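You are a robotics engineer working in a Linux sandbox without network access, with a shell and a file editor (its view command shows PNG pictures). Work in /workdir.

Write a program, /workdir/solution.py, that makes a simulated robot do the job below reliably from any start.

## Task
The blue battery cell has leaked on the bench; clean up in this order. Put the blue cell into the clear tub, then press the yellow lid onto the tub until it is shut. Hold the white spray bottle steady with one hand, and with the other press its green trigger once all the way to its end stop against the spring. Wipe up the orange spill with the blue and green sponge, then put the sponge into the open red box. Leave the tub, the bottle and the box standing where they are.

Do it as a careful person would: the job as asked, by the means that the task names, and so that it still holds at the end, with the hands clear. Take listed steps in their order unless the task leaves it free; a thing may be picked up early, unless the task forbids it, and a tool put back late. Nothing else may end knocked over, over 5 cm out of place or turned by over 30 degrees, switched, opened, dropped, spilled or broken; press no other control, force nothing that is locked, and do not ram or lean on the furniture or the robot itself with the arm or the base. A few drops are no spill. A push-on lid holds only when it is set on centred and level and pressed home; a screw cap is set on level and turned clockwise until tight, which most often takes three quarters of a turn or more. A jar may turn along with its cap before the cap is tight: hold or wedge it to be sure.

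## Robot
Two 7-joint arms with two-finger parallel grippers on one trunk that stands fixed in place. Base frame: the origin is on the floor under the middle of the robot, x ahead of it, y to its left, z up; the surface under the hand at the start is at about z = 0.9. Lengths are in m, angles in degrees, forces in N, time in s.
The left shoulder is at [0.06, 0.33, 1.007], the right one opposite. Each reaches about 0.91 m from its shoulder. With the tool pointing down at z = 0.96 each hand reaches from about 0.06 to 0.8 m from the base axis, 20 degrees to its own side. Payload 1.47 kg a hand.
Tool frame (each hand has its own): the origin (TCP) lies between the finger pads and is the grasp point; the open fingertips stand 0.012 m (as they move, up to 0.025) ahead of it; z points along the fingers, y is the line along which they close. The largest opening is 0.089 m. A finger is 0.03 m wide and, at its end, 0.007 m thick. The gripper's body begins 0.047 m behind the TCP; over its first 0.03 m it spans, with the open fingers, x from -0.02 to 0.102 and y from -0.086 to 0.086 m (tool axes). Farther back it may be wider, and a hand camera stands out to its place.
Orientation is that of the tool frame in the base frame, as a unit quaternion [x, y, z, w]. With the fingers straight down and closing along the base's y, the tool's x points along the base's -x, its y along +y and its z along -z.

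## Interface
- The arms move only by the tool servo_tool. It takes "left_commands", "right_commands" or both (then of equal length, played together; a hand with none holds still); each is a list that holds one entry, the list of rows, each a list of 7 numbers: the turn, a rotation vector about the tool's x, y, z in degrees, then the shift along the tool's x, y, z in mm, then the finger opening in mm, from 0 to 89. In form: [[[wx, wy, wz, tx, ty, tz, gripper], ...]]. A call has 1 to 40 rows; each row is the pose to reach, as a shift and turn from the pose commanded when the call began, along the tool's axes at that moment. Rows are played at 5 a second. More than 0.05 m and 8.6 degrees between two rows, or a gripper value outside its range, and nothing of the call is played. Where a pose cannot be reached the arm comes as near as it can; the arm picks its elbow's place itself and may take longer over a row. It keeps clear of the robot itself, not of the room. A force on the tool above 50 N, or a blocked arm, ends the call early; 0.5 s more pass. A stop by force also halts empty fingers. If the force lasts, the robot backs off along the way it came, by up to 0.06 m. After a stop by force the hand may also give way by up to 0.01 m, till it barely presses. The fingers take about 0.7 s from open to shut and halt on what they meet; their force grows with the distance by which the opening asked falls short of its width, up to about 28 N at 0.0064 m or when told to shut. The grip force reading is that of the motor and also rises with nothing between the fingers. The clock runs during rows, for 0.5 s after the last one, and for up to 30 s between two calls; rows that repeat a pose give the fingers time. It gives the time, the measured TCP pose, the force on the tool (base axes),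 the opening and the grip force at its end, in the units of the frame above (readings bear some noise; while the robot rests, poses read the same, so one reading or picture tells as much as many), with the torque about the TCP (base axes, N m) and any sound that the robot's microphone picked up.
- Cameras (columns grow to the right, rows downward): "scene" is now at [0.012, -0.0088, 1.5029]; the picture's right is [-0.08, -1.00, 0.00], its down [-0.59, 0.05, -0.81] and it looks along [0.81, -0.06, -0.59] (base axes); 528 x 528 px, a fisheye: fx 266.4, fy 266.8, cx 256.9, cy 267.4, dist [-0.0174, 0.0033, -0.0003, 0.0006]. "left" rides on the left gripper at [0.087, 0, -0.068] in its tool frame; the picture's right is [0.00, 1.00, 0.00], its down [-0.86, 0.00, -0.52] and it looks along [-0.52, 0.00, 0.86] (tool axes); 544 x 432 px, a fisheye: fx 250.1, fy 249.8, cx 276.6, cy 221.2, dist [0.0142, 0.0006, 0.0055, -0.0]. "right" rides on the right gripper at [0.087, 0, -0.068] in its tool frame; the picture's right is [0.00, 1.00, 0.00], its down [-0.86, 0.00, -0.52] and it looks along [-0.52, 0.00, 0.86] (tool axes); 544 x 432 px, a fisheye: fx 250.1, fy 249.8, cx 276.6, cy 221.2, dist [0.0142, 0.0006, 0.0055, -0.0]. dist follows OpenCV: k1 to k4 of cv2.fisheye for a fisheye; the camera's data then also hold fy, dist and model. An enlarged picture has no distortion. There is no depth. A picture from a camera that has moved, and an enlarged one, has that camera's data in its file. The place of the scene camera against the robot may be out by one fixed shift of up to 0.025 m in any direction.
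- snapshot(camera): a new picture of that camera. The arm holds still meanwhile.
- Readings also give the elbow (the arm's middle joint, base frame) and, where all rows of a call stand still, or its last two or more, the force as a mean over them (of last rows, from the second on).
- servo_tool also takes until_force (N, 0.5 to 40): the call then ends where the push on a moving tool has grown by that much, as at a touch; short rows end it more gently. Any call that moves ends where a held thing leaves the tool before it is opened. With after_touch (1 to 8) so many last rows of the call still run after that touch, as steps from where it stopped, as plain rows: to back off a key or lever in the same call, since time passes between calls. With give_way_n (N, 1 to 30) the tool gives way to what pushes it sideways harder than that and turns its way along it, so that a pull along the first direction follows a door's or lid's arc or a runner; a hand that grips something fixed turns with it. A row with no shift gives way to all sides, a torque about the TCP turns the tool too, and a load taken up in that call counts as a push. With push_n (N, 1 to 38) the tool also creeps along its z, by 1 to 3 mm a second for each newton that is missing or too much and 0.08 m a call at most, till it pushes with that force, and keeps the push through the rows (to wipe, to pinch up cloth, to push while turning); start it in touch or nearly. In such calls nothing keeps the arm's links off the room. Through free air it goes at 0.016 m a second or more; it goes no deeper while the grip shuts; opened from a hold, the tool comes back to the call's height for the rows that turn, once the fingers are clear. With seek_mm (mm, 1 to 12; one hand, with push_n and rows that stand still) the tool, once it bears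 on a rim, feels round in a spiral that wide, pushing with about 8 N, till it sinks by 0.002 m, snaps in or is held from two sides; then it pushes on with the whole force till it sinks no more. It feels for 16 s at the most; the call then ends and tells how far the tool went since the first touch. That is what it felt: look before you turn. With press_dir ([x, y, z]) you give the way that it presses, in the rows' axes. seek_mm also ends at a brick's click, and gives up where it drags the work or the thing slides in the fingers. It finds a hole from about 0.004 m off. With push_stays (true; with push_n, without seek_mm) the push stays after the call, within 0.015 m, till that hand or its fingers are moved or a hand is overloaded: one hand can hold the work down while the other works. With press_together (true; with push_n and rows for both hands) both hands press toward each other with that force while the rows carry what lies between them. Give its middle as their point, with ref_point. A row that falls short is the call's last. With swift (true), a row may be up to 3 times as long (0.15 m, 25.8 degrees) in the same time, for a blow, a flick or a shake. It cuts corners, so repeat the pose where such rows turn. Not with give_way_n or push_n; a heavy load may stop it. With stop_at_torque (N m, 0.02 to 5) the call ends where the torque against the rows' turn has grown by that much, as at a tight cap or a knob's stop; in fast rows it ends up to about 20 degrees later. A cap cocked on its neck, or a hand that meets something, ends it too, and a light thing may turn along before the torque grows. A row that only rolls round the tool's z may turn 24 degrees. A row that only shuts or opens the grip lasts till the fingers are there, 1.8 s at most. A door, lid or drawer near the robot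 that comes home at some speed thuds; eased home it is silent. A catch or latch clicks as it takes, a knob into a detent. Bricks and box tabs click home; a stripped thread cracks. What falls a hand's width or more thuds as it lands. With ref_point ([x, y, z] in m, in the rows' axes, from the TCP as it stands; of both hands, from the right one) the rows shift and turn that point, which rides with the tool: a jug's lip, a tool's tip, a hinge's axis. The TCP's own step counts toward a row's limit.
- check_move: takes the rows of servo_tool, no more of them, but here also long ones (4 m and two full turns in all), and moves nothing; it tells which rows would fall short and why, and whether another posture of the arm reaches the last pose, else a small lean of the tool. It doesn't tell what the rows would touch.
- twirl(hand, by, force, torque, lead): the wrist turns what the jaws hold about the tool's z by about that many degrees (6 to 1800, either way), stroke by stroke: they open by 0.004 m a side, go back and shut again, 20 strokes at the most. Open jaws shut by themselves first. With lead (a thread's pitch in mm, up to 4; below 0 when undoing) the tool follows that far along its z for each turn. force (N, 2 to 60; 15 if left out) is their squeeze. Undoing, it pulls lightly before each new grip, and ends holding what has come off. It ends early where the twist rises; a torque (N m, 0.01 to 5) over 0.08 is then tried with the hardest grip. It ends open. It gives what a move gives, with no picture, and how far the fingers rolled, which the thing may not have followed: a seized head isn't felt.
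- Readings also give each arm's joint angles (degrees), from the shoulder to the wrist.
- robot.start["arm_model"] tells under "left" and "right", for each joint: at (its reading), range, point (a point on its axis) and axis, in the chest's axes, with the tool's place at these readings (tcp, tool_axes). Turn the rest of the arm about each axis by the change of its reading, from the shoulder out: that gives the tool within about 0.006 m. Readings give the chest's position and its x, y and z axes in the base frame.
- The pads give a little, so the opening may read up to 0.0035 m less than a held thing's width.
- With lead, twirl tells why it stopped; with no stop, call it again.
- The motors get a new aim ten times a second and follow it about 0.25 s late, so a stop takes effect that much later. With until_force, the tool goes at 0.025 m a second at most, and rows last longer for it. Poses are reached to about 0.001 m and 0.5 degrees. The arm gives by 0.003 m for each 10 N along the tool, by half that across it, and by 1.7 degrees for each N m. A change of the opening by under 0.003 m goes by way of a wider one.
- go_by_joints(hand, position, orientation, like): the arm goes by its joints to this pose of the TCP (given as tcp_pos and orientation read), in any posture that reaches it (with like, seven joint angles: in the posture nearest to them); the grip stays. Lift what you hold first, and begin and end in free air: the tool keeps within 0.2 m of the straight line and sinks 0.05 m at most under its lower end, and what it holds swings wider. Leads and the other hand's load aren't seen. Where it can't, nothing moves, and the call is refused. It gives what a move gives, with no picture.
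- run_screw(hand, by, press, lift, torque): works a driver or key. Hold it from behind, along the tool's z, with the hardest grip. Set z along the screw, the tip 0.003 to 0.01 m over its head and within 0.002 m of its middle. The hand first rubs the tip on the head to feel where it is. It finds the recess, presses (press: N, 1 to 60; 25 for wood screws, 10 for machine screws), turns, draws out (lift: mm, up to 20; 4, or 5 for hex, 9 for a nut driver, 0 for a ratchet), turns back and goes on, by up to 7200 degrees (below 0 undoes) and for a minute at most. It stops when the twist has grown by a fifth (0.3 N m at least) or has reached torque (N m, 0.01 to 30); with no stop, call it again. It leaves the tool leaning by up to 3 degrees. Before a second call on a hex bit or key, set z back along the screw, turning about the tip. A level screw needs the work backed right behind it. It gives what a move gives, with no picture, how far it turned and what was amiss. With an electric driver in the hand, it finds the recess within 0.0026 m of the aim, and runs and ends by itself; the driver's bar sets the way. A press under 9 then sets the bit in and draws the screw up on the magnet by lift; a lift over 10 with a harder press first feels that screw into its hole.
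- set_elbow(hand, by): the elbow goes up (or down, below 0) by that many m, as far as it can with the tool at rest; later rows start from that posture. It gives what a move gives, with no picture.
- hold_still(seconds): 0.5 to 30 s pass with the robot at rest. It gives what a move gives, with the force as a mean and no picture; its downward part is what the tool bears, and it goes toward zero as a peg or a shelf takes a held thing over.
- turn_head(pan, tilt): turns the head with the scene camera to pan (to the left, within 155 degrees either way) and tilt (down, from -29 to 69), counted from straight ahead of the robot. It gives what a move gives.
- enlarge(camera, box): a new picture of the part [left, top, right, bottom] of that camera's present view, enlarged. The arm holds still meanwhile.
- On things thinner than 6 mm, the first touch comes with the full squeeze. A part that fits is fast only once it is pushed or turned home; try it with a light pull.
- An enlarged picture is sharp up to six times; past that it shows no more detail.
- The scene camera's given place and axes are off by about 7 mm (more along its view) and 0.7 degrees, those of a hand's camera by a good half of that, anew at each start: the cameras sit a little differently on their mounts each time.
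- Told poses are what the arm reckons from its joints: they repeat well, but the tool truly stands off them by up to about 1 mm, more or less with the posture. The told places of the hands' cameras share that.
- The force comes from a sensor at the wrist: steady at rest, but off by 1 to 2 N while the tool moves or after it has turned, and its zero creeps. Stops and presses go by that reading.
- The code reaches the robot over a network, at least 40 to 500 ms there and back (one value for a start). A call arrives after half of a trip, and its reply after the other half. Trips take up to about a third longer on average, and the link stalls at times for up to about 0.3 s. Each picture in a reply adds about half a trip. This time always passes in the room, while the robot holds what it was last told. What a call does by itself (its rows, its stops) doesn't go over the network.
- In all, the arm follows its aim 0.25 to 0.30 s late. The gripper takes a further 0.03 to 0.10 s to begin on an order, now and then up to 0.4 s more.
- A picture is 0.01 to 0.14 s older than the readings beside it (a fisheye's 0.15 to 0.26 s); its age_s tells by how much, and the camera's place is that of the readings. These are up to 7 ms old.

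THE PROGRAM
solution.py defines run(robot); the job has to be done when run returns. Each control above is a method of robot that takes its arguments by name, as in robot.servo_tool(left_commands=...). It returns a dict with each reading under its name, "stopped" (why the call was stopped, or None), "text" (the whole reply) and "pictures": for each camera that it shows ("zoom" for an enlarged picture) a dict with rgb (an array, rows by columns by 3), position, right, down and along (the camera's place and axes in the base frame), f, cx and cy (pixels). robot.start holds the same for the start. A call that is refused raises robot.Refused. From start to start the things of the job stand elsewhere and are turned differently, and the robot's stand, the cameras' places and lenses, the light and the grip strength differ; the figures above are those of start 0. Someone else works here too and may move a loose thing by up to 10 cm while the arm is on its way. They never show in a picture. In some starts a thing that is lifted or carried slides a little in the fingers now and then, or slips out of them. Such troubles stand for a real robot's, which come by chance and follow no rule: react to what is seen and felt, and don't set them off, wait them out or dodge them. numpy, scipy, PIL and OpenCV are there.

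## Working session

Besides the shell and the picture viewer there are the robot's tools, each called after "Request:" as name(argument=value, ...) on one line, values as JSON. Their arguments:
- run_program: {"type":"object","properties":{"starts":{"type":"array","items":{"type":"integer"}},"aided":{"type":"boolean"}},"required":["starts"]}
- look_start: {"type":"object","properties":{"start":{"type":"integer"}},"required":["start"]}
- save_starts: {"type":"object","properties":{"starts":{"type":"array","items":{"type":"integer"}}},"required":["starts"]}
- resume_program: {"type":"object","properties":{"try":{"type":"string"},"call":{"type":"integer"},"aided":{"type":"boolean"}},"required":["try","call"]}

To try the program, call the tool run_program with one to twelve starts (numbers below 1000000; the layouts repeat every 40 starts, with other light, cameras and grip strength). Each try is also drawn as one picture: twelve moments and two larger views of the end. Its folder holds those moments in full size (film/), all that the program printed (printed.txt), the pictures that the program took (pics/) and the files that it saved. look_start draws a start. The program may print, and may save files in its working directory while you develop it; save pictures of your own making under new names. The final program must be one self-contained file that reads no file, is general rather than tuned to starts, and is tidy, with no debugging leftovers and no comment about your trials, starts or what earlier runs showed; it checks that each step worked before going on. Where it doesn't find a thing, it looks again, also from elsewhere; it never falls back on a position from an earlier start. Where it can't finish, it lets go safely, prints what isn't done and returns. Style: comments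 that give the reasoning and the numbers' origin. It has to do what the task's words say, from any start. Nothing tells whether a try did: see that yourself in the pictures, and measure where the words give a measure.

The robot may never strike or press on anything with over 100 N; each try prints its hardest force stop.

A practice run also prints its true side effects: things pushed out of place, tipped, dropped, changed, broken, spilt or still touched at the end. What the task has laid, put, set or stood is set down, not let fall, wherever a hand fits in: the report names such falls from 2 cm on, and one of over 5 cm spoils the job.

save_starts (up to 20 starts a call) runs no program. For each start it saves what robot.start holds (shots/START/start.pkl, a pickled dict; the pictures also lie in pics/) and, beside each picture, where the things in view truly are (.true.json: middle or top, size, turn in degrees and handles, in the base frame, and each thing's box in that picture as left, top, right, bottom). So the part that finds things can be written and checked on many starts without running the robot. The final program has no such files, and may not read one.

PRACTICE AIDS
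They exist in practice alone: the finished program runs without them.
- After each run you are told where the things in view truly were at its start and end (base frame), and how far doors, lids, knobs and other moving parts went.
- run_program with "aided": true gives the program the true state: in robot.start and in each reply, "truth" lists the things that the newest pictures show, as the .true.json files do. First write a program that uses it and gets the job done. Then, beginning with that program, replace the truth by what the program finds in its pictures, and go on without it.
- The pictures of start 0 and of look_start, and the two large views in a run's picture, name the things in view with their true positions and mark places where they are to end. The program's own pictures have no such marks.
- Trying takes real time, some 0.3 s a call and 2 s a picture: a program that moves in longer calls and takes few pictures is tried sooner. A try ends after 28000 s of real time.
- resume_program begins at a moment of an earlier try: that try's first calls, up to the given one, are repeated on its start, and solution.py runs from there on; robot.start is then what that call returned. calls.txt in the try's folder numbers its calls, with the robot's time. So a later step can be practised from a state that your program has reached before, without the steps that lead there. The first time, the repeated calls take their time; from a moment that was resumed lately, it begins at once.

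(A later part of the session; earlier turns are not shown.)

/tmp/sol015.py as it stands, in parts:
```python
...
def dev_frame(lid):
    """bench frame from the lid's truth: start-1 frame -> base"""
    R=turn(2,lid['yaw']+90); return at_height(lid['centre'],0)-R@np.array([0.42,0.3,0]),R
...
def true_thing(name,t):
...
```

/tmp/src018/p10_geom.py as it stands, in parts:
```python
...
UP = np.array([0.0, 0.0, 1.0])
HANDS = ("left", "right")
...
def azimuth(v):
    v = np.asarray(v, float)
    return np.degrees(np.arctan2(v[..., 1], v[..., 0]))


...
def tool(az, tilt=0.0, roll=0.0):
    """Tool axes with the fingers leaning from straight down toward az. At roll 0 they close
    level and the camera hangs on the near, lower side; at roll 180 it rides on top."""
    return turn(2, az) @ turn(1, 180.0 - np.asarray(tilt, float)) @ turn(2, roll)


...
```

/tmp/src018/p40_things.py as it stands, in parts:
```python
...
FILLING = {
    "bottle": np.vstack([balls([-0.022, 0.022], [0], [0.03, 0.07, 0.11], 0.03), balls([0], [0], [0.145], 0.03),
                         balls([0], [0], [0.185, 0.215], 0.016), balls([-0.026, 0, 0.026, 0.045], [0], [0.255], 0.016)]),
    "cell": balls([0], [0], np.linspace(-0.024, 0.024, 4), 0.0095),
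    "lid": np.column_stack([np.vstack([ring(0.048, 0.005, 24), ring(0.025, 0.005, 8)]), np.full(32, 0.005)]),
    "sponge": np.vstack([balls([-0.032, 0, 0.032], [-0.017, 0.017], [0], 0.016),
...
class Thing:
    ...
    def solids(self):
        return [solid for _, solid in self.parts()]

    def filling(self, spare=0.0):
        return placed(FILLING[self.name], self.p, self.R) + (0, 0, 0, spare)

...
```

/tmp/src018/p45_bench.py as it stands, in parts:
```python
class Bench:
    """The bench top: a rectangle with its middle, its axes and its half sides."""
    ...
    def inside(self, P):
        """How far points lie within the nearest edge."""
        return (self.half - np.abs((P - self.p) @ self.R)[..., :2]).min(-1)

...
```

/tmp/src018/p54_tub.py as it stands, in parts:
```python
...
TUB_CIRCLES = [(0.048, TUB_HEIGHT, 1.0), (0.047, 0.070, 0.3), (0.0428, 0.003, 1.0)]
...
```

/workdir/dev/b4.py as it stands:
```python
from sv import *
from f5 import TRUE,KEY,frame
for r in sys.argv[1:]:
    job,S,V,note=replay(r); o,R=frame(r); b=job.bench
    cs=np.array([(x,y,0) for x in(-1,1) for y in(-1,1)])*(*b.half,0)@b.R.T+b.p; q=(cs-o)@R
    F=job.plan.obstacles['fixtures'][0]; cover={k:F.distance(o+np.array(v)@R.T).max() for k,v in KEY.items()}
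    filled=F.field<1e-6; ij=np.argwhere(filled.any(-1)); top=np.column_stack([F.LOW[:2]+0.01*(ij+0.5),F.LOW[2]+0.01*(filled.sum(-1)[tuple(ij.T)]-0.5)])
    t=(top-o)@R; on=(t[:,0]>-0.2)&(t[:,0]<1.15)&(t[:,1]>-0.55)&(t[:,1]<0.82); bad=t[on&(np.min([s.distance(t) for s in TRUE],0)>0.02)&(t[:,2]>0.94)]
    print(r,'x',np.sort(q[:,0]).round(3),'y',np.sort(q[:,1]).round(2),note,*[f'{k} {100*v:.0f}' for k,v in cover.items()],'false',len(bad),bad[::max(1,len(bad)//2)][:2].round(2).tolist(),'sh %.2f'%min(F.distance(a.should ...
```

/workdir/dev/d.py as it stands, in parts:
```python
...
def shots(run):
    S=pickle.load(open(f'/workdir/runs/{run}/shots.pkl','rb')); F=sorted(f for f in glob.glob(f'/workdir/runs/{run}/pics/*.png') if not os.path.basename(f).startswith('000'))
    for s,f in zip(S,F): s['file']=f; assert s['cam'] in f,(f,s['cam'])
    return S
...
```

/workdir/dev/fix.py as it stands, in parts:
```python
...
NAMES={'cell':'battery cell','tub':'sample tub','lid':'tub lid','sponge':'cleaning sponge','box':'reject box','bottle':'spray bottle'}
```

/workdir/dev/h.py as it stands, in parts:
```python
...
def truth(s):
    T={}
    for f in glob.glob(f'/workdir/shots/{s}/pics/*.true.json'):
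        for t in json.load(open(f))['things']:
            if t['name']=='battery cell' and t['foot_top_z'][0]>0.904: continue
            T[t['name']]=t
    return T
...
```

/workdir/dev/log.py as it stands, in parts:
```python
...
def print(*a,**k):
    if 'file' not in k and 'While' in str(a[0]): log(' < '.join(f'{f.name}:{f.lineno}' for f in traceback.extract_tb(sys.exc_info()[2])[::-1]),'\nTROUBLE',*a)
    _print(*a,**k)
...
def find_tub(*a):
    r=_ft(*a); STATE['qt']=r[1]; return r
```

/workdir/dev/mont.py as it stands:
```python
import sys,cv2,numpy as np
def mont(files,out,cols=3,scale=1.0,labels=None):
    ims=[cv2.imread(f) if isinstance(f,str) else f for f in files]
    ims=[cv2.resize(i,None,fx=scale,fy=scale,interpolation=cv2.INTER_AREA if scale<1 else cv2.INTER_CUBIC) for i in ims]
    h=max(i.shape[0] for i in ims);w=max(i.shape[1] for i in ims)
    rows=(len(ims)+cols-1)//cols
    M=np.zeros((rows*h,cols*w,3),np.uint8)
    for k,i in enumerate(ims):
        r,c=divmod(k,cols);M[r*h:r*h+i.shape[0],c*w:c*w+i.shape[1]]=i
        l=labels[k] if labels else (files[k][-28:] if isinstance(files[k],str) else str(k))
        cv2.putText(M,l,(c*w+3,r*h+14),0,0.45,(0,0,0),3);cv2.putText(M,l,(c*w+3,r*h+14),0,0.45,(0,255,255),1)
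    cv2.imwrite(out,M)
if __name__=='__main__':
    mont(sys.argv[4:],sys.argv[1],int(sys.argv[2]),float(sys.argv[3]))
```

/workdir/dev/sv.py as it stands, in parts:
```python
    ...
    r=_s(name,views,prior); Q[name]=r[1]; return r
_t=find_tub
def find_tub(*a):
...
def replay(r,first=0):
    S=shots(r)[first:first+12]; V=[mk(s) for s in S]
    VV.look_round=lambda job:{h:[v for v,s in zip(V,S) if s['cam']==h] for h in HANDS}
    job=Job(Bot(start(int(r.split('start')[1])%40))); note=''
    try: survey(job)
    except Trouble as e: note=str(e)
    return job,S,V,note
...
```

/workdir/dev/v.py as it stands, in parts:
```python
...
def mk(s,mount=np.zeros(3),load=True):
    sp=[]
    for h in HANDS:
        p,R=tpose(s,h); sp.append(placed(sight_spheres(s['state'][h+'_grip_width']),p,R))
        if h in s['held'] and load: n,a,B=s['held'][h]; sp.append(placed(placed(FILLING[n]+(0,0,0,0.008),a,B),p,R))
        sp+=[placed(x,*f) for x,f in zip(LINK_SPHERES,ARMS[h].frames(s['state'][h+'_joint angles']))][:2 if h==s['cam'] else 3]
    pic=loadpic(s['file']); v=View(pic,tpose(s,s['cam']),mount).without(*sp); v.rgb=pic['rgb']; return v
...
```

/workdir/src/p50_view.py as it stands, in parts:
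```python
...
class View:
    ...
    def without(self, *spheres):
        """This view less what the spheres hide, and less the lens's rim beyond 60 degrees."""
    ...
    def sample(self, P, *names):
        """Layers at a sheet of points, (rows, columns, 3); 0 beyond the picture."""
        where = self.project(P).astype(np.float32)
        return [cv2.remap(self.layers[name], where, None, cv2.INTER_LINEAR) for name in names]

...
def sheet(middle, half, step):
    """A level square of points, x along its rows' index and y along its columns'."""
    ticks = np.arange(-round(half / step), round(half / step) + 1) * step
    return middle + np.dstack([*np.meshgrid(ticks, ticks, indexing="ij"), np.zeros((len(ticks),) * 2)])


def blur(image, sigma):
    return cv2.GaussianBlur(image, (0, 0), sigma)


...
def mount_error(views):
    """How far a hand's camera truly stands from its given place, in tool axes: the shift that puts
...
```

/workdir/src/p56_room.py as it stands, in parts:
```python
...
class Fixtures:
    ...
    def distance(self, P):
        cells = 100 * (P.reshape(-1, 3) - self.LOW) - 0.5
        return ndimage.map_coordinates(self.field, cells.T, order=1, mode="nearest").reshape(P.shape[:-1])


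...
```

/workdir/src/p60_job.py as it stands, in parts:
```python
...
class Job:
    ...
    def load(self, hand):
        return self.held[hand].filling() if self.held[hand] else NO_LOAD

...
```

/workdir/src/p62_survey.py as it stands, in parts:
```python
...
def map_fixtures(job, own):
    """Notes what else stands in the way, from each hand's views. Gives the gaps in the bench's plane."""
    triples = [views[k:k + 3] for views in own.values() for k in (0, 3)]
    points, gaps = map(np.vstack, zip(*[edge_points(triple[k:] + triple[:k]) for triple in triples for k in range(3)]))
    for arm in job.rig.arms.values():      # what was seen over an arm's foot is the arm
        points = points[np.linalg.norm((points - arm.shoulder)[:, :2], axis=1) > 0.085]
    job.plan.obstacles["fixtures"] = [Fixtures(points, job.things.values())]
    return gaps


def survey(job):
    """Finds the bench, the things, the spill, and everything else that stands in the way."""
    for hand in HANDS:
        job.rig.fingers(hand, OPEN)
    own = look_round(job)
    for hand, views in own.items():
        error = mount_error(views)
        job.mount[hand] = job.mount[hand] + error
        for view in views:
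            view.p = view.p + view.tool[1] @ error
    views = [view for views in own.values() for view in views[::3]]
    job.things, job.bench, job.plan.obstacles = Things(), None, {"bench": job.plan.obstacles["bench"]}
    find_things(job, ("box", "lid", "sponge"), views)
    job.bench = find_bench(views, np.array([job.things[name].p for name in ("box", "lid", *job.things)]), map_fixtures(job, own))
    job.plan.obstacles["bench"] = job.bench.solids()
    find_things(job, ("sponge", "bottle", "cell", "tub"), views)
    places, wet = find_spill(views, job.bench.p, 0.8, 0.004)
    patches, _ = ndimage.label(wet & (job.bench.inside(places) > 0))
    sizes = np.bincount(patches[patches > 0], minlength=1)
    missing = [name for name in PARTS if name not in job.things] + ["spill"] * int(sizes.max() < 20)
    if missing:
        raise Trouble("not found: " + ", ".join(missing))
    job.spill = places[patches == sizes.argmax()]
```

```bash
cd /workdir/dev; export OMP_NUM_THREADS=1 OPENBLAS_NUM_THREADS=1; cat v.py d.py; (time python sv.py 019_start11 019_start15) 2>&1 | tail; cat ../src/p50_view.py
```

```text
from d import *
for f in sorted(glob.glob('/workdir/src/p*.py')):
    if 'p9' not in f: exec(compile(open(f).read(),f,'exec'))
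exec(open('/workdir/dev/fix.py').read())
from mont import mont
_st=start(1); ARMS={h:Arm(_st['arm_model'][h],np.array(_st['chest position'])) for h in HANDS}
def tpose(s,h): return np.array(s['state'][h+'_tcp_pos']),Rotation.from_quat(s['state'][h+'_orientation']).as_matrix()
def mk(s,mount=np.zeros(3),load=True):
    sp=[]
    for h in HANDS:
        p,R=tpose(s,h); sp.append(placed(sight_spheres(s['state'][h+'_grip_width']),p,R))
        if h in s['held'] and load: n,a,B=s['held'][h]; sp.append(placed(placed(FILLING[n]+(0,0,0,0.008),a,B),p,R))
        sp+=[placed(x,*f) for x,f in zip(LINK_SPHERES,ARMS[h].frames(s['state'][h+'_joint angles']))][:2 if h==s['cam'] else 3]
    pic=loadpic(s['file']); v=View(pic,tpose(s,s['cam']),mount).without(*sp); v.rgb=pic['rgb']; return v
def overlay(v):
    im=np.dstack([np.clip(v.layers['grey']*130,0,255)]*3)
    for c,col in dict(red=(0,0,255),orange=(0,140,255),yellow=(0,255,255),green=(0,255,0),blue=(255,80,0)).items():
        m=v.layers[c][...,None]; im=im*(1-m)+m*np.array(col)
    f=v.layers['free'][...,None]; return (im*(0.6+0.4*f)+(1-f)*np.array([70,0,70])).clip(0,255).astype(np.uint8)
# dataset of logged pictures with truth
from h import *
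def shots(run):
    S=pickle.load(open(f'/workdir/runs/{run}/shots.pkl','rb')); F=sorted(f for f in glob.glob(f'/workdir/runs/{run}/pics/*.png') if not os.path.basename(f).startswith('000'))
    for s,f in zip(S,F): s['file']=f; assert s['cam'] in f,(f,s['cam'])
    return S
RUNS=[os.path.basename(d) for d in sorted(glob.glob('/workdir/runs/01[02]_start*'))]
if __name__=='__main__':
    for i,s in enumerate(shots(sys.argv[1])): print(i,os.path.basename(s['file']),s['step'],s['by'][-3:],{h:v[0] for h,v in s['held'].items()})
019_start11 box [3 1]+0 q0.92 | lid [0 0] q0.93 | sponge [2 1]+1 q0.82 | bottle [0 1]+4 q0.64 | cell [ 1 -1] q0.77 | tub [0 0] q0.38 |   46s
019_start15 box [5 1]+1 q0.88 | lid [1 0] q0.74 | sponge [1 0]+0 q0.78 | bottle [-3  1]+2 q0.63 | cell [ 0 -4] q0.45 | tub [  60 -438] q0.25 |   47s

real	1m34.644s
user	1m29.324s
sys	0m3.514s

# ---------------------------------------------------------------- pictures

# Hue, its tolerance (degrees) and half the saturation of each colour, with the bench made grey.
# The tolerances shut out the lime cells in the tray and the teal of the analyser.
COLOURS = {"red": (2, 13, 0.35), "orange": (28, 10, 0.24), "yellow": (52, 13, 0.25),
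           "green": (128, 26, 0.20), "blue": (218, 12, 0.24)}


def sight_spheres(opening):
    """Spheres that cover all that a hand hides; its camera is left out."""
    spheres = hand_spheres(opening)[:-2]
    return np.vstack([spheres, spheres[:20] * (0, 1, 1, 1)]) + (0, 0, 0, 0.006)


class View:
    """A hand camera's picture: where points show in it, and its layers. These are the brightness,
    how much each pixel has of each colour, and "free", which is 0 where the picture tells nothing."""

    def __init__(self, picture, tool_pose, mount):
        self.tool = tool_pose
        self.p = np.array(picture["position"]) + tool_pose[1] @ mount
        self.R = np.column_stack([picture["right"], picture["down"], picture["along"]])
        self.focal, self.centre = np.array([picture["f"], picture["fy"]]), np.array([picture["cx"], picture["cy"]])
        self.bulge = [*picture["dist"][::-1], 1.0]
        # Most of what a camera sees here is grey, so the median tint is the camera's own.
        rgb = picture["rgb"].astype(np.float32)
        plain = rgb[(rgb.min(-1) > 50) & (rgb.max(-1) < 250)]
        rgb /= (np.median(plain / plain.mean(-1, keepdims=True), 0) * np.percentile(plain.mean(-1), 60)).astype(np.float32)
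        hue, saturation, value = cv2.split(cv2.cvtColor(rgb, cv2.COLOR_RGB2HSV))
        # The hue of black is noise, and that of overexposed white is the tint's opposite.
        saturation *= np.clip(value / 0.3, 0, 1) * np.clip((250 - picture["rgb"].min(-1).astype(np.float32)) / 40, 0, 1)
        self.layers = {name: np.clip((wide - np.abs(wrap(hue - middle))) / 5 + 0.5, 0, 1) * np.clip(1.5 * saturation / half - 1, 0, 1)
                       for name, (middle, wide, half) in COLOURS.items()}
        # Under a strong light the lid's top burns out to white, and only its rim stays yellow.
        within, brush = np.zeros(hue.shape, np.uint8), np.ones((5, 5))
        for rim in cv2.findContours(cv2.dilate((self.layers["yellow"] > 0.5).astype(np.uint8), brush), cv2.RETR_EXTERNAL, cv2.CHAIN_APPROX_SIMPLE)[0]:
            cv2.fillConvexPoly(within, cv2.convexHull(rim), 1)
        self.layers["yellow"][(cv2.erode(within, brush) > 0) & (picture["rgb"][..., :2].min(-1) > 240)] = 1
        grey = rgb.mean(-1)
        slope = np.hypot(*np.gradient(blur(grey, 1)))      # an edge is what stands out from the grain
        self.layers.update(grey=grey, tint=saturation, edge=slope ** 2 / (slope ** 2 + 4 * np.median(slope[value > 0.5]) ** 2))
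        self.layers["free"] = np.ones_like(grey)

    def without(self, *spheres):
        """This view less what the spheres hide, and less the lens's rim beyond 60 degrees."""
        spheres, (rows, columns) = np.vstack([NO_LOAD, *spheres]), self.layers["free"].shape
        rays = self.rays(np.dstack(np.meshgrid(np.arange(1.5, columns, 4), np.arange(1.5, rows, 4))))
        toward = spheres[:, :3] - self.p
        blocked = rays @ toward.T > np.sqrt(np.maximum((toward ** 2).sum(-1) - spheres[:, 3] ** 2, 0))
        free = ~blocked.any(-1) & (rays @ self.R[:, 2] > 0.5)
        view = copy.copy(self)
        view.layers = dict(self.layers, free=np.minimum(self.layers["free"], cv2.resize(free.astype(np.float32), (columns, rows))))
        return view

    def project(self, P):
        d = (P - self.p) @ self.R
        aside = np.hypot(d[..., 0], d[..., 1]) + 1e-9
        angle = np.arctan2(aside, d[..., 2])
        return self.centre + self.focal * d[..., :2] * (angle * np.polyval(self.bulge, angle ** 2) / aside)[..., None]

    def rays(self, pixels):
        xy = (pixels - self.centre) / self.focal
        angle = bent = np.linalg.norm(xy, axis=-1, keepdims=True) + 1e-9
        for _ in range(4):
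            angle = bent / np.polyval(self.bulge, angle ** 2)
        return np.concatenate([xy * np.sin(angle) / bent, np.cos(angle)], -1) @ self.R.T

    def sample(self, P, *names):
        """Layers at a sheet of points, (rows, columns, 3); 0 beyond the picture."""
        where = self.project(P).astype(np.float32)
        return [cv2.remap(self.layers[name], where, None, cv2.INTER_LINEAR) for name in names]

    def blobs(self, colour):
        """Downward lines of sight to the largest patches of a colour."""
        _, _, stats, centres = cv2.connectedComponentsWithStats((self.layers[colour] * self.layers["free"] > 0.5).astype(np.uint8))
        order = 1 + np.argsort(-stats[1:, cv2.CC_STAT_AREA])[:25]
        rays = self.rays(centres[order[stats[order, cv2.CC_STAT_AREA] > 10]])
        return rays[rays[:, 2] < -0.1]


def sheet(middle, half, step):
    """A level square of points, x along its rows' index and y along its columns'."""
    ticks = np.arange(-round(half / step), round(half / step) + 1) * step
    return middle + np.dstack([*np.meshgrid(ticks, ticks, indexing="ij"), np.zeros((len(ticks),) * 2)])


def blur(image, sigma):
    return cv2.GaussianBlur(image, (0, 0), sigma)


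def climb(score, start, steps):
    """The best point near the start, by grids of seven points a side with these steps."""
    best = np.array(start, float)
    for step in steps:
        near = best + np.column_stack(grid(*[np.arange(-3, 4)] * len(best))) * step
        best = near[score(near).argmax()]
    return best


# Edges that outline an open finger for its camera, in mm of tool axes: both ends and the way outward.
FINGER_EDGES = [((14.5, 47, 11), (14.5, 52, 11), (0, 0, 1)), ((14.5, 52.5, 9), (14.5, 52.5, -3), (0, 1, 0)),
                ((11, 44.5, 10), (-11, 44.5, 10), (0, -1, 0)), ((-14, 44.5, 7), (-14, 44.5, -17), (0, -1, 0))]


def mount_error(views):
    """How far a hand's camera truly stands from its given place, in tool axes: the shift that puts
    the outline of the open fingers where its views show it. The brightest of all views has the
    black fingers against a bright ground."""
    p, R = views[0].tool
    views[0].layers["bright"] = blur(np.minimum(np.max([view.layers["grey"] for view in views], 0), 0.9), 1)
    edges = [(np.linspace(a, b, 6) * (1, side, 1), np.tile(out, (6, 1)) * (1, side, 1)) for a, b, out in FINGER_EDGES for side in (1, -1)]
    points, out = (np.vstack(column) / 1000 for column in zip(*edges))

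    def contrast(shifts):
        outside, inside = (views[0].sample(p + (points + side * out - shifts[:, None]) @ R.T, "bright")[0] for side in (1, -1))
        return (outside - inside).mean(1)

    return climb(contrast, np.zeros(3), (0.003, 0.001, 0.0005, 0.0002))
```

```bash
cd /workdir; ls runs/019_start15/pics | head -30; python dev/mont.py 2>&1 | tail -3; cat dev/mont.py
```

```text
000_left.json
000_left.png
000_right.json
000_right.png
000_scene.json
000_scene.png
007_left.json
007_left.png
010_left.json
010_left.png
013_left.json
013_left.png
020_right.json
020_right.png
024_right.json
024_right.png
027_right.json
027_right.png
032_left.json
032_left.png
035_left.json
035_left.png
039_left.json
039_left.png
045_right.json
045_right.png
049_right.json
049_right.png
052_right.json
052_right.png
    mont(sys.argv[4:],sys.argv[1],int(sys.argv[2]),float(sys.argv[3]))
                      ~~~~~~~~^^^
IndexError: list index out of range
import sys,cv2,numpy as np
def mont(files,out,cols=3,scale=1.0,labels=None):
    ims=[cv2.imread(f) if isinstance(f,str) else f for f in files]
    ims=[cv2.resize(i,None,fx=scale,fy=scale,interpolation=cv2.INTER_AREA if scale<1 else cv2.INTER_CUBIC) for i in ims]
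    h=max(i.shape[0] for i in ims);w=max(i.shape[1] for i in ims)
    rows=(len(ims)+cols-1)//cols
    M=np.zeros((rows*h,cols*w,3),np.uint8)
    for k,i in enumerate(ims):
        r,c=divmod(k,cols);M[r*h:r*h+i.shape[0],c*w:c*w+i.shape[1]]=i
        l=labels[k] if labels else (files[k][-28:] if isinstance(files[k],str) else str(k))
        cv2.putText(M,l,(c*w+3,r*h+14),0,0.45,(0,0,0),3);cv2.putText(M,l,(c*w+3,r*h+14),0,0.45,(0,255,255),1)
    cv2.imwrite(out,M)
if __name__=='__main__':
    mont(sys.argv[4:],sys.argv[1],int(sys.argv[2]),float(sys.argv[3]))
```

```bash
cd /workdir/dev; export OMP_NUM_THREADS=1 OPENBLAS_NUM_THREADS=1; cat > m1.py <<'E'
from sv import *
import resource
def rss(t): print(t,resource.getrusage(resource.RUSAGE_SELF).ru_maxrss//1024,'MB',flush=True)
rss('start')
for n in ('edge_points','find_bench','search','find_tub','find_spill','mount_error'):
    def wrapf(f,n=n):
        def g(*a):
            t0=time.time(); r=f(*a); rss(f'{n} {time.time()-t0:.1f}s'); return r
        return g
    setattr(VV,n,wrapf(getattr(VV,n)))
replay(sys.argv[1])
E
python m1.py 019_start11 | uniq -f2; cd ..; python dev/mont.py /tmp/m.png 2 1.0 runs/019_start15/pics/007_left.png runs/019_start15/pics/020_right.png runs/019_start15/pics/032_left.png runs/019_start15/pics/045_right.png
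```

```text
start 96 MB
mount_error 0.0s 240 MB
search 2.6s 241 MB
edge_points 1.3s 335 MB
edge_points 1.2s 346 MB
edge_points 1.2s 347 MB
edge_points 1.2s 350 MB
edge_points 1.1s 352 MB
find_bench 7.8s 404 MB
search 3.3s 455 MB
search 0.9s 465 MB
find_tub 2.0s 473 MB
find_spill 0.1s 495 MB
```

View /tmp/m.png

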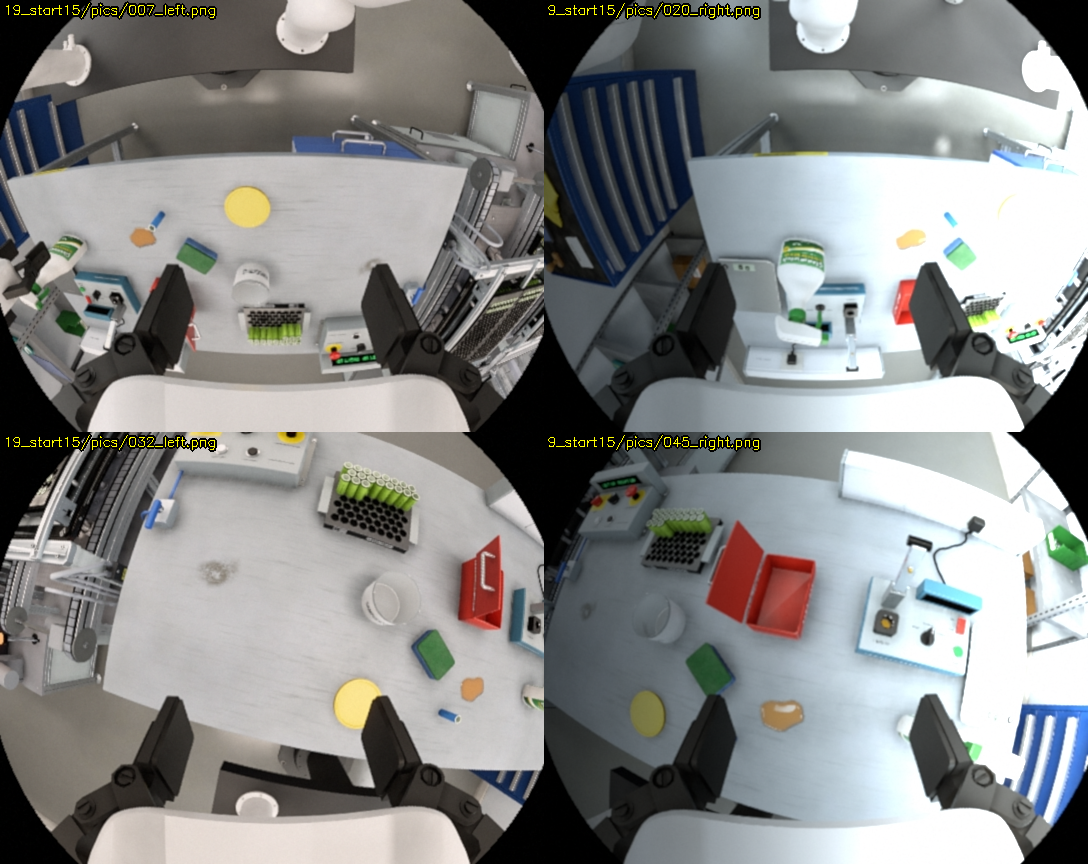

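```bash
cd /workdir; for s in 31 29 16 12; do grep '^==' runs/019_start$s/log.txt | tr '\n' ' '; tail -1 runs/019_start$s/calls.txt; stat -c '%y' runs/019_start$s/log.txt; done
```

```text
== survey cpu 1 == tub_the_cell cpu 54 == shut_the_tub cpu 59 == spray cpu 68 == wipe cpu 74 == box_the_sponge cpu 171 == stand_clear cpu 195 365 804.9 s go_by_joints
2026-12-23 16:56:23.387725329 +0000
== survey cpu 1 == tub_the_cell cpu 55 == shut_the_tub cpu 67 == spray cpu 75 == wipe cpu 80 == box_the_sponge cpu 111 == stand_clear cpu 148 377 863.6 s servo_tool
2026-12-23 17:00:55.273324379 +0000
== survey cpu 1 == tub_the_cell cpu 133 == shut_the_tub cpu 143 == spray cpu 152 == wipe cpu 158 == box_the_sponge cpu 194 == stand_clear cpu 218 419 810.9 s go_by_joints
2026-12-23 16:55:15.399899115 +0000
== survey cpu 1 == tub_the_cell cpu 58 == shut_the_tub cpu 64 == spray cpu 72 == wipe cpu 87 == box_the_sponge cpu 125 == stand_clear cpu 159 309 642.1 s servo_tool
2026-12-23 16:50:05.405264463 +0000
```

```bash
cd /workdir
grep -h 'find tub \[[0-9]*\] 0.02' runs/01[4-9]_start*/log.txt | awk '{print $(NF-2), $NF}' | sort | awk '{k=$1" "int($2*20)/20; c[k]++} END{for(k in c) print k, c[k]}' | sort | tr '\n' ';'; echo; grep -H 'find tub \[0, ' runs/01[4-9]_start*/log.txt | awk '{print $NF}' | sort | tr '\n' ' '
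cd dev; export OMP_NUM_THREADS=1 OPENBLAS_NUM_THREADS=1; cat > t20.py <<'E'
from v import *
r=sys.argv[1]; S=shots(r)[:12]; V=[mk(s) for s in S]; T=true_thing('tub',S[-1]['truth'][NAMES['tub']])
ims=[]
for i in (0,3,6,9):
    t,q=find_tub([V[i]],T.p,0.012,0.003,lambda p:1.0); print(i,round(q,2),np.round(1000*(t.p-T.p)))
    P=sheet(T.p+0.04*UP,0.12,0.001); g,e,f=V[i].sample(P,'grey','edge','free'); ims+=[np.dstack([np.clip(g*150,0,255)]*3).astype(np.uint8),np.dstack([e*255*f]*3).astype(np.uint8)]
for c in ([0,3,6,9],[0,6,9],range(12)): print(list(c),find_tub([V[i] for i in c],T.p,0.012,0.003,lambda p:1.0)[1])
mont(ims,'/tmp/m.png',4,1.0)
E
python t20.py 019_start15
```

```text
False -0.05 3;False -0.1 6;False 0 20;False 0.05 23;False 0.1 30;False 0.15 33;False 0.2 26;True 0.2 2;True 0.25 14;True 0.3 3;True 0.35 11;True 0.4 18;True 0.45 9;True 0.5 9;True 0.55 48;True 0.6 42;True 0.65 20;
0.25 0.27 0.28 0.28 0.28 0.29 0.29 0.30 0.33 0.33 0.33 0.33 0.33 0.33 0.33 0.33 0.35 0.35 0.35 0.36 0.37 0.37 0.37 0.37 0.37 0.37 0.37 0.38 0.38 0.38 0.39 0.39 0.39 0.39 0.39 0.41 0.41 0.50 0.50 0 0.32 [-9. -6.  0.]
3 0.07 [9. 9. 0.]
6 0.42 [3. 3. 0.]
9 0.37 [3. 0. 0.]
[0, 3, 6, 9] 0.216461643576622
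[0, 6, 9] 0.267120897769928
[0, 1, 2, 3, 4, 5, 6, 7, 8, 9, 10, 11] 0.22855640947818756
```

View /tmp/m.png

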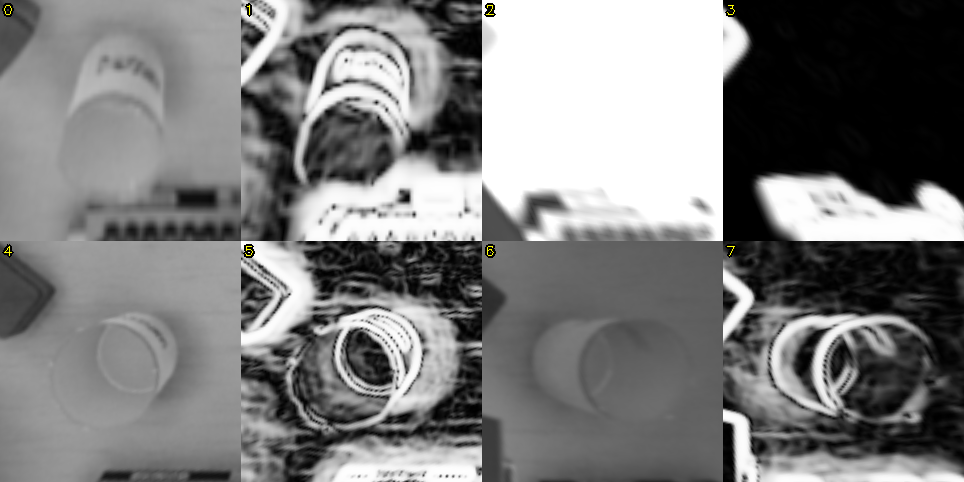

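```bash
cd /workdir/dev; export OMP_NUM_THREADS=1 OPENBLAS_NUM_THREADS=1; cat fix.py | head -60; cat ../src/p45_bench.py | head -34; ls ../runs | grep '^01[3-9]' | tr '\n' ' '
```

```text
def dev_frame(lid):
    """bench frame from the lid's truth: start-1 frame -> base"""
    R=turn(2,lid['yaw']+90); return at_height(lid['centre'],0)-R@np.array([0.42,0.3,0]),R
def dev_world(job,lid):
    o,R=dev_frame(lid)
    job.bench=Bench(o+R@np.array([0.7,0.15,0]),lid['yaw']+90,(0.4,0.7))
    O=job.plan.obstacles
    O['bench']=job.bench.solids()
    O['clutter']=[b.moved(o,R) for b in (block((0.655,0.815),(-0.335,-0.105),(0.9,0.97)),block((0.76,0.815),(-0.33,-0.2),(0.9,1.03)),block((0.71,0.81),(-0.175,-0.125),(0.9,1.13)),
        block((0.76,0.92),(0.26,0.46),(0.9,0.98)),block((0.83,1.05),(0.55,0.8),(0.9,1.04)),block((1.03,1.1),(-0.55,0.02),(0.9,1.04)),block((0.57,0.79),(-0.53,-0.35),(0.9,0.925)),
        block((0.3,1.2),(-1.2,-0.6),(0,1.02)),block((0.75,1.3),(-1.2,-0.6),(0,2)),block((0.2,1.2),(0.9,1.5),(0,1.1)))]
def true_thing(name,t):
    if name=='sponge':
        C=np.array(t['corners']); e=C[1]-C[0]
        if np.linalg.norm(e[:2])<0.075: e=C[2]-C[1]
        return Thing(name,t['centre'],turn(2,azimuth(e)))
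    foot=at_height(t['centre'],t['foot_top_z'][0] if name=='lid' else 0.9)
    if name=='cell': return Thing(name,t['centre'],np.eye(3) if t['tilt']<45 else turn(2,t['yaw'])@turn(1,90))
    if name=='bottle': return Thing(name,foot+0.0045*heading(t['yaw']),turn(2,t['yaw']+180))
    return Thing(name,foot,turn(2,t['yaw']) if name=='box' else np.eye(3))
NAMES={'cell':'battery cell','tub':'sample tub','lid':'tub lid','sponge':'cleaning sponge','box':'reject box','bottle':'spray bottle'}


class Bench:
    """The bench top: a rectangle with its middle, its axes and its half sides."""

    def __init__(self, middle, yaw, half):
        self.p, self.R, self.half = at_height(middle, BENCH), turn(2, yaw), np.asarray(half, float)

    def inside(self, P):
        """How far points lie within the nearest edge."""
        return (self.half - np.abs((P - self.p) @ self.R)[..., :2]).min(-1)

    def edge_spots(self, inset, p):
        """Spots along all edges, that far inside and every 4 cm from those nearest to p, and the
        azimuth that leads inward from each."""
        spots, inward = [], []
        for axis, side in ((0, -1), (0, 1), (1, -1), (1, 1)):
            out, length = side * self.R[:, axis], self.half[1 - axis] - 0.08
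            for t in np.arange(((p - self.p) @ self.R[:, 1 - axis] + length) % 0.04 - length, length, 0.04):
                spots.append(self.p + (self.half[axis] - inset) * out + t * self.R[:, 1 - axis])
                inward.append(azimuth(-out))
        return np.array(spots), np.array(inward)

    def outward(self, p):
        """The way to the edge that is nearest to p."""
        local = ((p - self.p) @ self.R)[:2]
        axis = (self.half - np.abs(local)).argmin()
        return np.sign(local[axis]) * self.R[:, axis]

    def solids(self):
        """The top, 4 cm thick, and the frame and drawers under it, which stand 2 cm back."""
        x, y = self.half
        return [solid.moved(self.p, self.R) for solid in (block(x, y, (-0.04, 0)), block(x - 0.02, y, (-BENCH, -0.04)))]
013_start0 013_start1 013_start10 013_start21 013_start28 013_start31 013_start35 013_start36 013_start5 013_start6 013_start7 013_start8 014_start1 014_start10 014_start2 014_start3 014_start4 014_start5 014_start7 014_start9 015_start1 015_start10 015_start17 015_start25 015_start3 015_start36 015_start4 015_start5 016_start1 016_start11 016_start12 016_start14 016_start2 016_start3 016_start5 016_start9 017_start1 017_start9 018_start0 018_start10 018_start20 018_start21 018_start28 018_start29 018_start31 018_start35 018_start37 018_start6 018_start7 018_start8 019_start0 019_start11 019_start12 019_start14 019_start15 019_start16 019_start18 019_start19 019_start21 019_start22 019_start29 019_start31 
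```

```bash
cd /workdir/dev; export OMP_NUM_THREADS=1 OPENBLAS_NUM_THREADS=1; cat > t21.py <<'E'
# cache per-view tub score maps of the surveys
from v import *
import os
os.makedirs('/tmp/tub',exist_ok=True)
RUNS=[os.path.basename(d) for d in sorted(glob.glob('/workdir/runs/01[34589]_start*'))]
step=0.003
for r in RUNS[int(sys.argv[1])::2]:
    try: S=shots(r)[:12]; assert len(S)==12
    except Exception as e: print(r,'skip',repr(e)); continue
    V=[mk(s) for s in S]; TT=S[-1]['truth']
    for h in HANDS:
        own=[v for v,s in zip(V,S) if s['cam']==h]; e=mount_error(own)
        for v in own: v.p=v.p+v.tool[1]@e
    o,R=dev_frame(S[0]['truth'].get('tub lid') or TT['tub lid']); bench=Bench(o+R@np.array([0.7,0.15,0]),azimuth(R[:,0]),(0.4,0.7))
    th={k:true_thing(k,TT[NAMES[k]]) for k in NAMES if NAMES[k] in TT}
    if 'tub' not in th: print(r,'no tub'); continue
    places=sheet(bench.p,0.8,step); offsets=sheet(np.zeros(3),0.055,step); twice=2*np.radians(azimuth(offsets))
    others=[th[k].filling(0.006) for k in FILLING if k in th]
    ok=bench.inside(places)>-0.01
    for k in th:
        if k not in('tub','cell'):
            for s in th[k].solids(): ok&=s.distance(places+0.012*UP)>0.004
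    mid=np.mean([t.p for k,t in th.items() if k!='tub'],0)
    prior=ok/(1+((places-mid)**2).sum(-1)/0.64)
    out=[]
    for i in (0,3,6,9):
        view=V[i].without(*others); view.layers['lit']=1-cv2.erode((view.rgb.min(-1)>248).astype(np.float32),np.ones((3,3)))
        A=[]
        for radius,z,weight in TUB_CIRCLES:
            band=np.exp(-0.5*((np.linalg.norm(offsets,axis=-1)-radius)/(0.0005+0.7*step))**2); band/=band.sum()
            grey,edge,free,tint,lit=view.sample(places+z*UP,'grey','edge','free','tint','lit')
            slopes=np.gradient(blur(grey,0.8)); angle=2*np.arctan2(slopes[1],slopes[0]); edge=edge*free*(blur(tint,0.002/step)<0.15)
            A.append([cv2.filter2D(edge*np.cos(angle),-1,band*np.cos(twice))+cv2.filter2D(edge*np.sin(angle),-1,band*np.sin(twice)),
                      cv2.filter2D(free,-1,band),cv2.filter2D(free*lit,-1,band)])
        # clutter: strong contrast round the tub's middle
        grey,free=view.sample(places+0.04*UP,'grey','free')
        m=cv2.blur(grey*free,(33,33))/(cv2.blur(free,(33,33))+1e-3); sd=np.sqrt(np.maximum(cv2.blur(grey*grey*free,(33,33))/(cv2.blur(free,(33,33))+1e-3)-m*m,0))/(m+0.05)
        out.append((np.array(A,np.float16),sd.astype(np.float16)))
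    pickle.dump(dict(views=out,prior=prior.astype(np.float16),d=np.linalg.norm((places-th['tub'].p)[...,:2],axis=-1).astype(np.float16)),open(f'/tmp/tub/{r}.pkl','wb'))
E
python t21.py 0 & python t21.py 1; wait; ls /tmp/tub | wc -l; du -sh /tmp/tub
```

```text
1
23M	/tmp/tubTraceback (most recent call last):
  File "/workdir/dev/t21.py", line 14, in <module>
    o,R=dev_frame(S[0]['truth'].get('tub lid') or TT['tub lid']); bench=Bench(o+R@np.array([0.7,0.15,0]),azimuth(R[:,0]),(0.4,0.7))
                                                  ~~^^^^^^^^^^^
KeyError: 'tub lid'
Traceback (most recent call last):
  File "/workdir/dev/t21.py", line 14, in <module>
    o,R=dev_frame(S[0]['truth'].get('tub lid') or TT['tub lid']); bench=Bench(o+R@np.array([0.7,0.15,0]),azimuth(R[:,0]),(0.4,0.7))
                                                  ~~^^^^^^^^^^^
KeyError: 'tub lid'
```

```bash
cd /workdir/dev; export OMP_NUM_THREADS=1 OPENBLAS_NUM_THREADS=1; cat h.py; sed -i "s/V=\[mk(s) for s in S\]; TT=S\[-1\]\['truth'\]/V=[mk(s) for s in S]; TT={**truth(int(r.split('start')[1])%40),**S[-1]['truth']}/" t21.py
```

```text
import numpy as np, cv2, pickle, json, glob, os, sys, time
from scipy.spatial.transform import Rotation
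np.set_printoptions(precision=4,suppress=True,linewidth=170)
def start(s): return pickle.load(open(f'/workdir/shots/{s}/start.pkl','rb'))
def loadpic(f):
    p=json.load(open(f[:-4]+'.json')); p={k:(np.array(v) if isinstance(v,list) else v) for k,v in p.items()}; p['rgb']=cv2.imread(f)[...,::-1].copy(); return p
def truth(s):
    T={}
    for f in glob.glob(f'/workdir/shots/{s}/pics/*.true.json'):
        for t in json.load(open(f))['things']:
            if t['name']=='battery cell' and t['foot_top_z'][0]>0.904: continue
            T[t['name']]=t
    return T
STARTS=[s for s in range(40) if s!=13]
```

```bash
cd /workdir/dev; export OMP_NUM_THREADS=1 OPENBLAS_NUM_THREADS=1; sed -i "s/dev_frame(S\[0\]\['truth'\].get('tub lid') or TT\['tub lid'\])/dev_frame(truth(int(r.split('start')[1])%40).get('tub lid') or TT['tub lid'])/" t21.py; python t21.py 0 & python t21.py 1; wait; ls /tmp/tub | wc -l; du -sh /tmp/tub
```

```text
1
23M	/tmp/tubTraceback (most recent call last):
  File "/workdir/dev/t21.py", line 14, in <module>
    o,R=dev_frame(truth(int(r.split('start')[1])%40).get('tub lid') or TT['tub lid']); bench=Bench(o+R@np.array([0.7,0.15,0]),azimuth(R[:,0]),(0.4,0.7))
                                                                       ~~^^^^^^^^^^^
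KeyError: 'tub lid'
Traceback (most recent call last):
  File "/workdir/dev/t21.py", line 14, in <module>
    o,R=dev_frame(truth(int(r.split('start')[1])%40).get('tub lid') or TT['tub lid']); bench=Bench(o+R@np.array([0.7,0.15,0]),azimuth(R[:,0]),(0.4,0.7))
                                                                       ~~^^^^^^^^^^^
KeyError: 'tub lid'
```

```bash
cd /workdir/dev; export OMP_NUM_THREADS=1 OPENBLAS_NUM_THREADS=1; python - <<'E'
from v import *
for r in ('013_start1','013_start10','013_start0'):
    S=shots(r); print(r,len(S),list(S[-1]['truth']),list(truth(int(r.split('start')[1]))))
E
grep -n "dev_frame" mock.py b4.py | head -5
```

```text
013_start1 12 ['battery cell', 'sample tub', 'spray bottle', 'spray bottle trigger', 'cleaning sponge', 'reject box', 'tub lid', 'reject box lid', 'sprung contact pin', 'contact arm', 'mode dial', 'start button', 'analyser power switch', 'cell analyser'] ['battery cell', 'sample tub', 'spray bottle', 'spray bottle trigger', 'cleaning sponge', 'reject box', 'tub lid']
013_start10 12 ['battery cell', 'sample tub', 'spray bottle', 'spray bottle trigger', 'cleaning sponge', 'reject box', 'contact arm', 'tub lid', 'mode dial', 'start button', 'cell analyser', 'analyser power switch', 'bench scale tare button', 'bench scale', 'sprung contact pin', 'reject box lid'] ['battery cell', 'sample tub', 'spray bottle', 'spray bottle trigger', 'cleaning sponge', 'reject box', 'contact arm', 'tub lid', 'mode dial', 'start button', 'cell analyser', 'analyser power switch']
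013_start0 12 ['battery cell', 'sample tub', 'spray bottle', 'spray bottle trigger', 'cleaning sponge', 'reject box', 'reject box lid', 'contact arm', 'cell analyser plug', 'emergency stop', 'sprung contact pin', 'mode dial', 'cell analyser', 'start button', 'analyser power switch'] ['battery cell', 'sample tub', 'spray bottle', 'spray bottle trigger', 'cleaning sponge', 'reject box', 'reject box lid', 'contact arm']
```

```bash
cd /workdir/dev; export OMP_NUM_THREADS=1 OPENBLAS_NUM_THREADS=1; python - <<'E'
s=open('t21.py').read()
s=s.replace("    o,R=dev_frame(","    if 'tub lid' not in TT: print(r,'no lid'); continue\n    o,R=dev_frame(")
open('t21.py','w').write(s)
E
python t21.py 0 & python t21.py 1; wait; ls /tmp/tub | wc -l; du -sh /tmp/tub
```

```text
013_start21 no lid
018_start21 no lid
018_start8 no lid
019_start14 skip AssertionError(('/workdir/runs/019_start14/pics/1003_left.png', 'right'))
013_start0 no lid
47
1.1G	/tmp/tub
```

```bash
cd /workdir/dev; export OMP_NUM_THREADS=1 OPENBLAS_NUM_THREADS=1; cat > t22.py <<'E'
from h import *
W=np.array([1,0.3,1],np.float32)[:,None,None]
def variants(D):
    V=[(A.astype(np.float32),sd.astype(np.float32)) for A,sd in D['views']]
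    sc=[(A[:,0]*W).sum(0) for A,_ in V]; sh=[(A[:,1]*W).sum(0) for A,_ in V]; lit=[(A[:,2]*W).sum(0) for A,_ in V]
    den=lambda x,k=0.6: np.maximum(sum(x),k*4*2.3)
    o={'base':sum(sc)/den(sh),'lit':sum(sc)/den(lit)}
    for k in (3,5):
        o[f'dil{k}']=sum(cv2.dilate(s,np.ones((k,k))) for s in sc)/den(lit)
    sd=sum(s*l for (_,s),l in zip(V,lit))/(sum(lit)+0.1)
    sdmin=np.min([np.where(l>1.5,s,1) for (_,s),l in zip(V,lit)],0)
    for a in (0.3,0.6):
        o[f'dil3-{a}sd']=o['dil3']-a*sd
    o['dil3-.6min']=o['dil3']-0.6*sdmin
    o['dil3/sd']=o['dil3']/(1+(sd/0.3)**2)
    o['dil3/min']=o['dil3']/(1+(sdmin/0.25)**2)
    return o
res={}
for f in sorted(glob.glob('/tmp/tub/*.pkl')):
    D=pickle.load(open(f,'rb')); pr=D['prior'].astype(np.float32); d=D['d']
    for k,s in variants(D).items():
        t=(s*pr)[d<0.012].max(); fa=(s*pr)[d>0.04].max(); res.setdefault(k,[]).append((t/fa,s[d<0.012].max(),(s*(pr>0))[d>0.04].max(),os.path.basename(f)[:-4]))
for k,r in res.items():
    r.sort(); print(f'{k:12}',' '.join(f'{a:.2f}({n[1:3]}_{n[9:]})' for a,_,_,n in r[:5]),f'| med {r[len(r)//2][0]:.2f} | true min {min(x[1] for x in r):.2f} med {np.median([x[1] for x in r]):.2f} false med {np.median([x[2] for x in r]):.2f} max {max(x[2] for x in r):.2f}')
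E
python t22.py
```

```text
base         0.98(19_15) 1.29(18_6) 1.29(13_6) 1.37(13_28) 1.37(18_37) | med 1.71 | true min 0.24 med 0.35 false med 0.21 max 0.31
lit          1.23(19_15) 1.29(18_6) 1.29(13_6) 1.37(13_28) 1.37(18_37) | med 1.69 | true min 0.27 med 0.35 false med 0.21 max 0.35
dil3         1.29(18_6) 1.31(13_6) 1.37(19_15) 1.39(14_3) 1.43(14_9) | med 1.70 | true min 0.31 med 0.40 false med 0.23 max 0.36
dil5         1.25(18_6) 1.30(14_9) 1.30(13_6) 1.34(19_22) 1.36(14_3) | med 1.61 | true min 0.32 med 0.40 false med 0.24 max 0.36
dil3-0.3sd   1.59(14_3) 1.68(15_3) 1.81(19_15) 1.85(18_6) 1.88(13_6) | med 2.36 | true min 0.29 med 0.37 false med 0.19 max 0.31
dil3-0.6sd   1.90(14_3) 2.02(15_3) 2.03(19_15) 2.09(19_0) 2.13(18_0) | med 2.66 | true min 0.26 med 0.34 false med 0.15 max 0.26
dil3-.6min   1.84(19_0) 1.84(14_3) 1.87(18_0) 1.87(13_35) 1.89(18_6) | med 2.34 | true min 0.27 med 0.36 false med 0.17 max 0.24
dil3/sd      1.49(14_3) 1.57(15_3) 1.71(19_15) 1.81(19_18) 1.86(19_0) | med 2.22 | true min 0.29 med 0.36 false med 0.19 max 0.28
dil3/min     1.55(14_3) 1.62(15_3) 1.69(14_9) 1.74(13_35) 1.75(19_0) | med 2.08 | true min 0.29 med 0.37 false med 0.20 max 0.25
```

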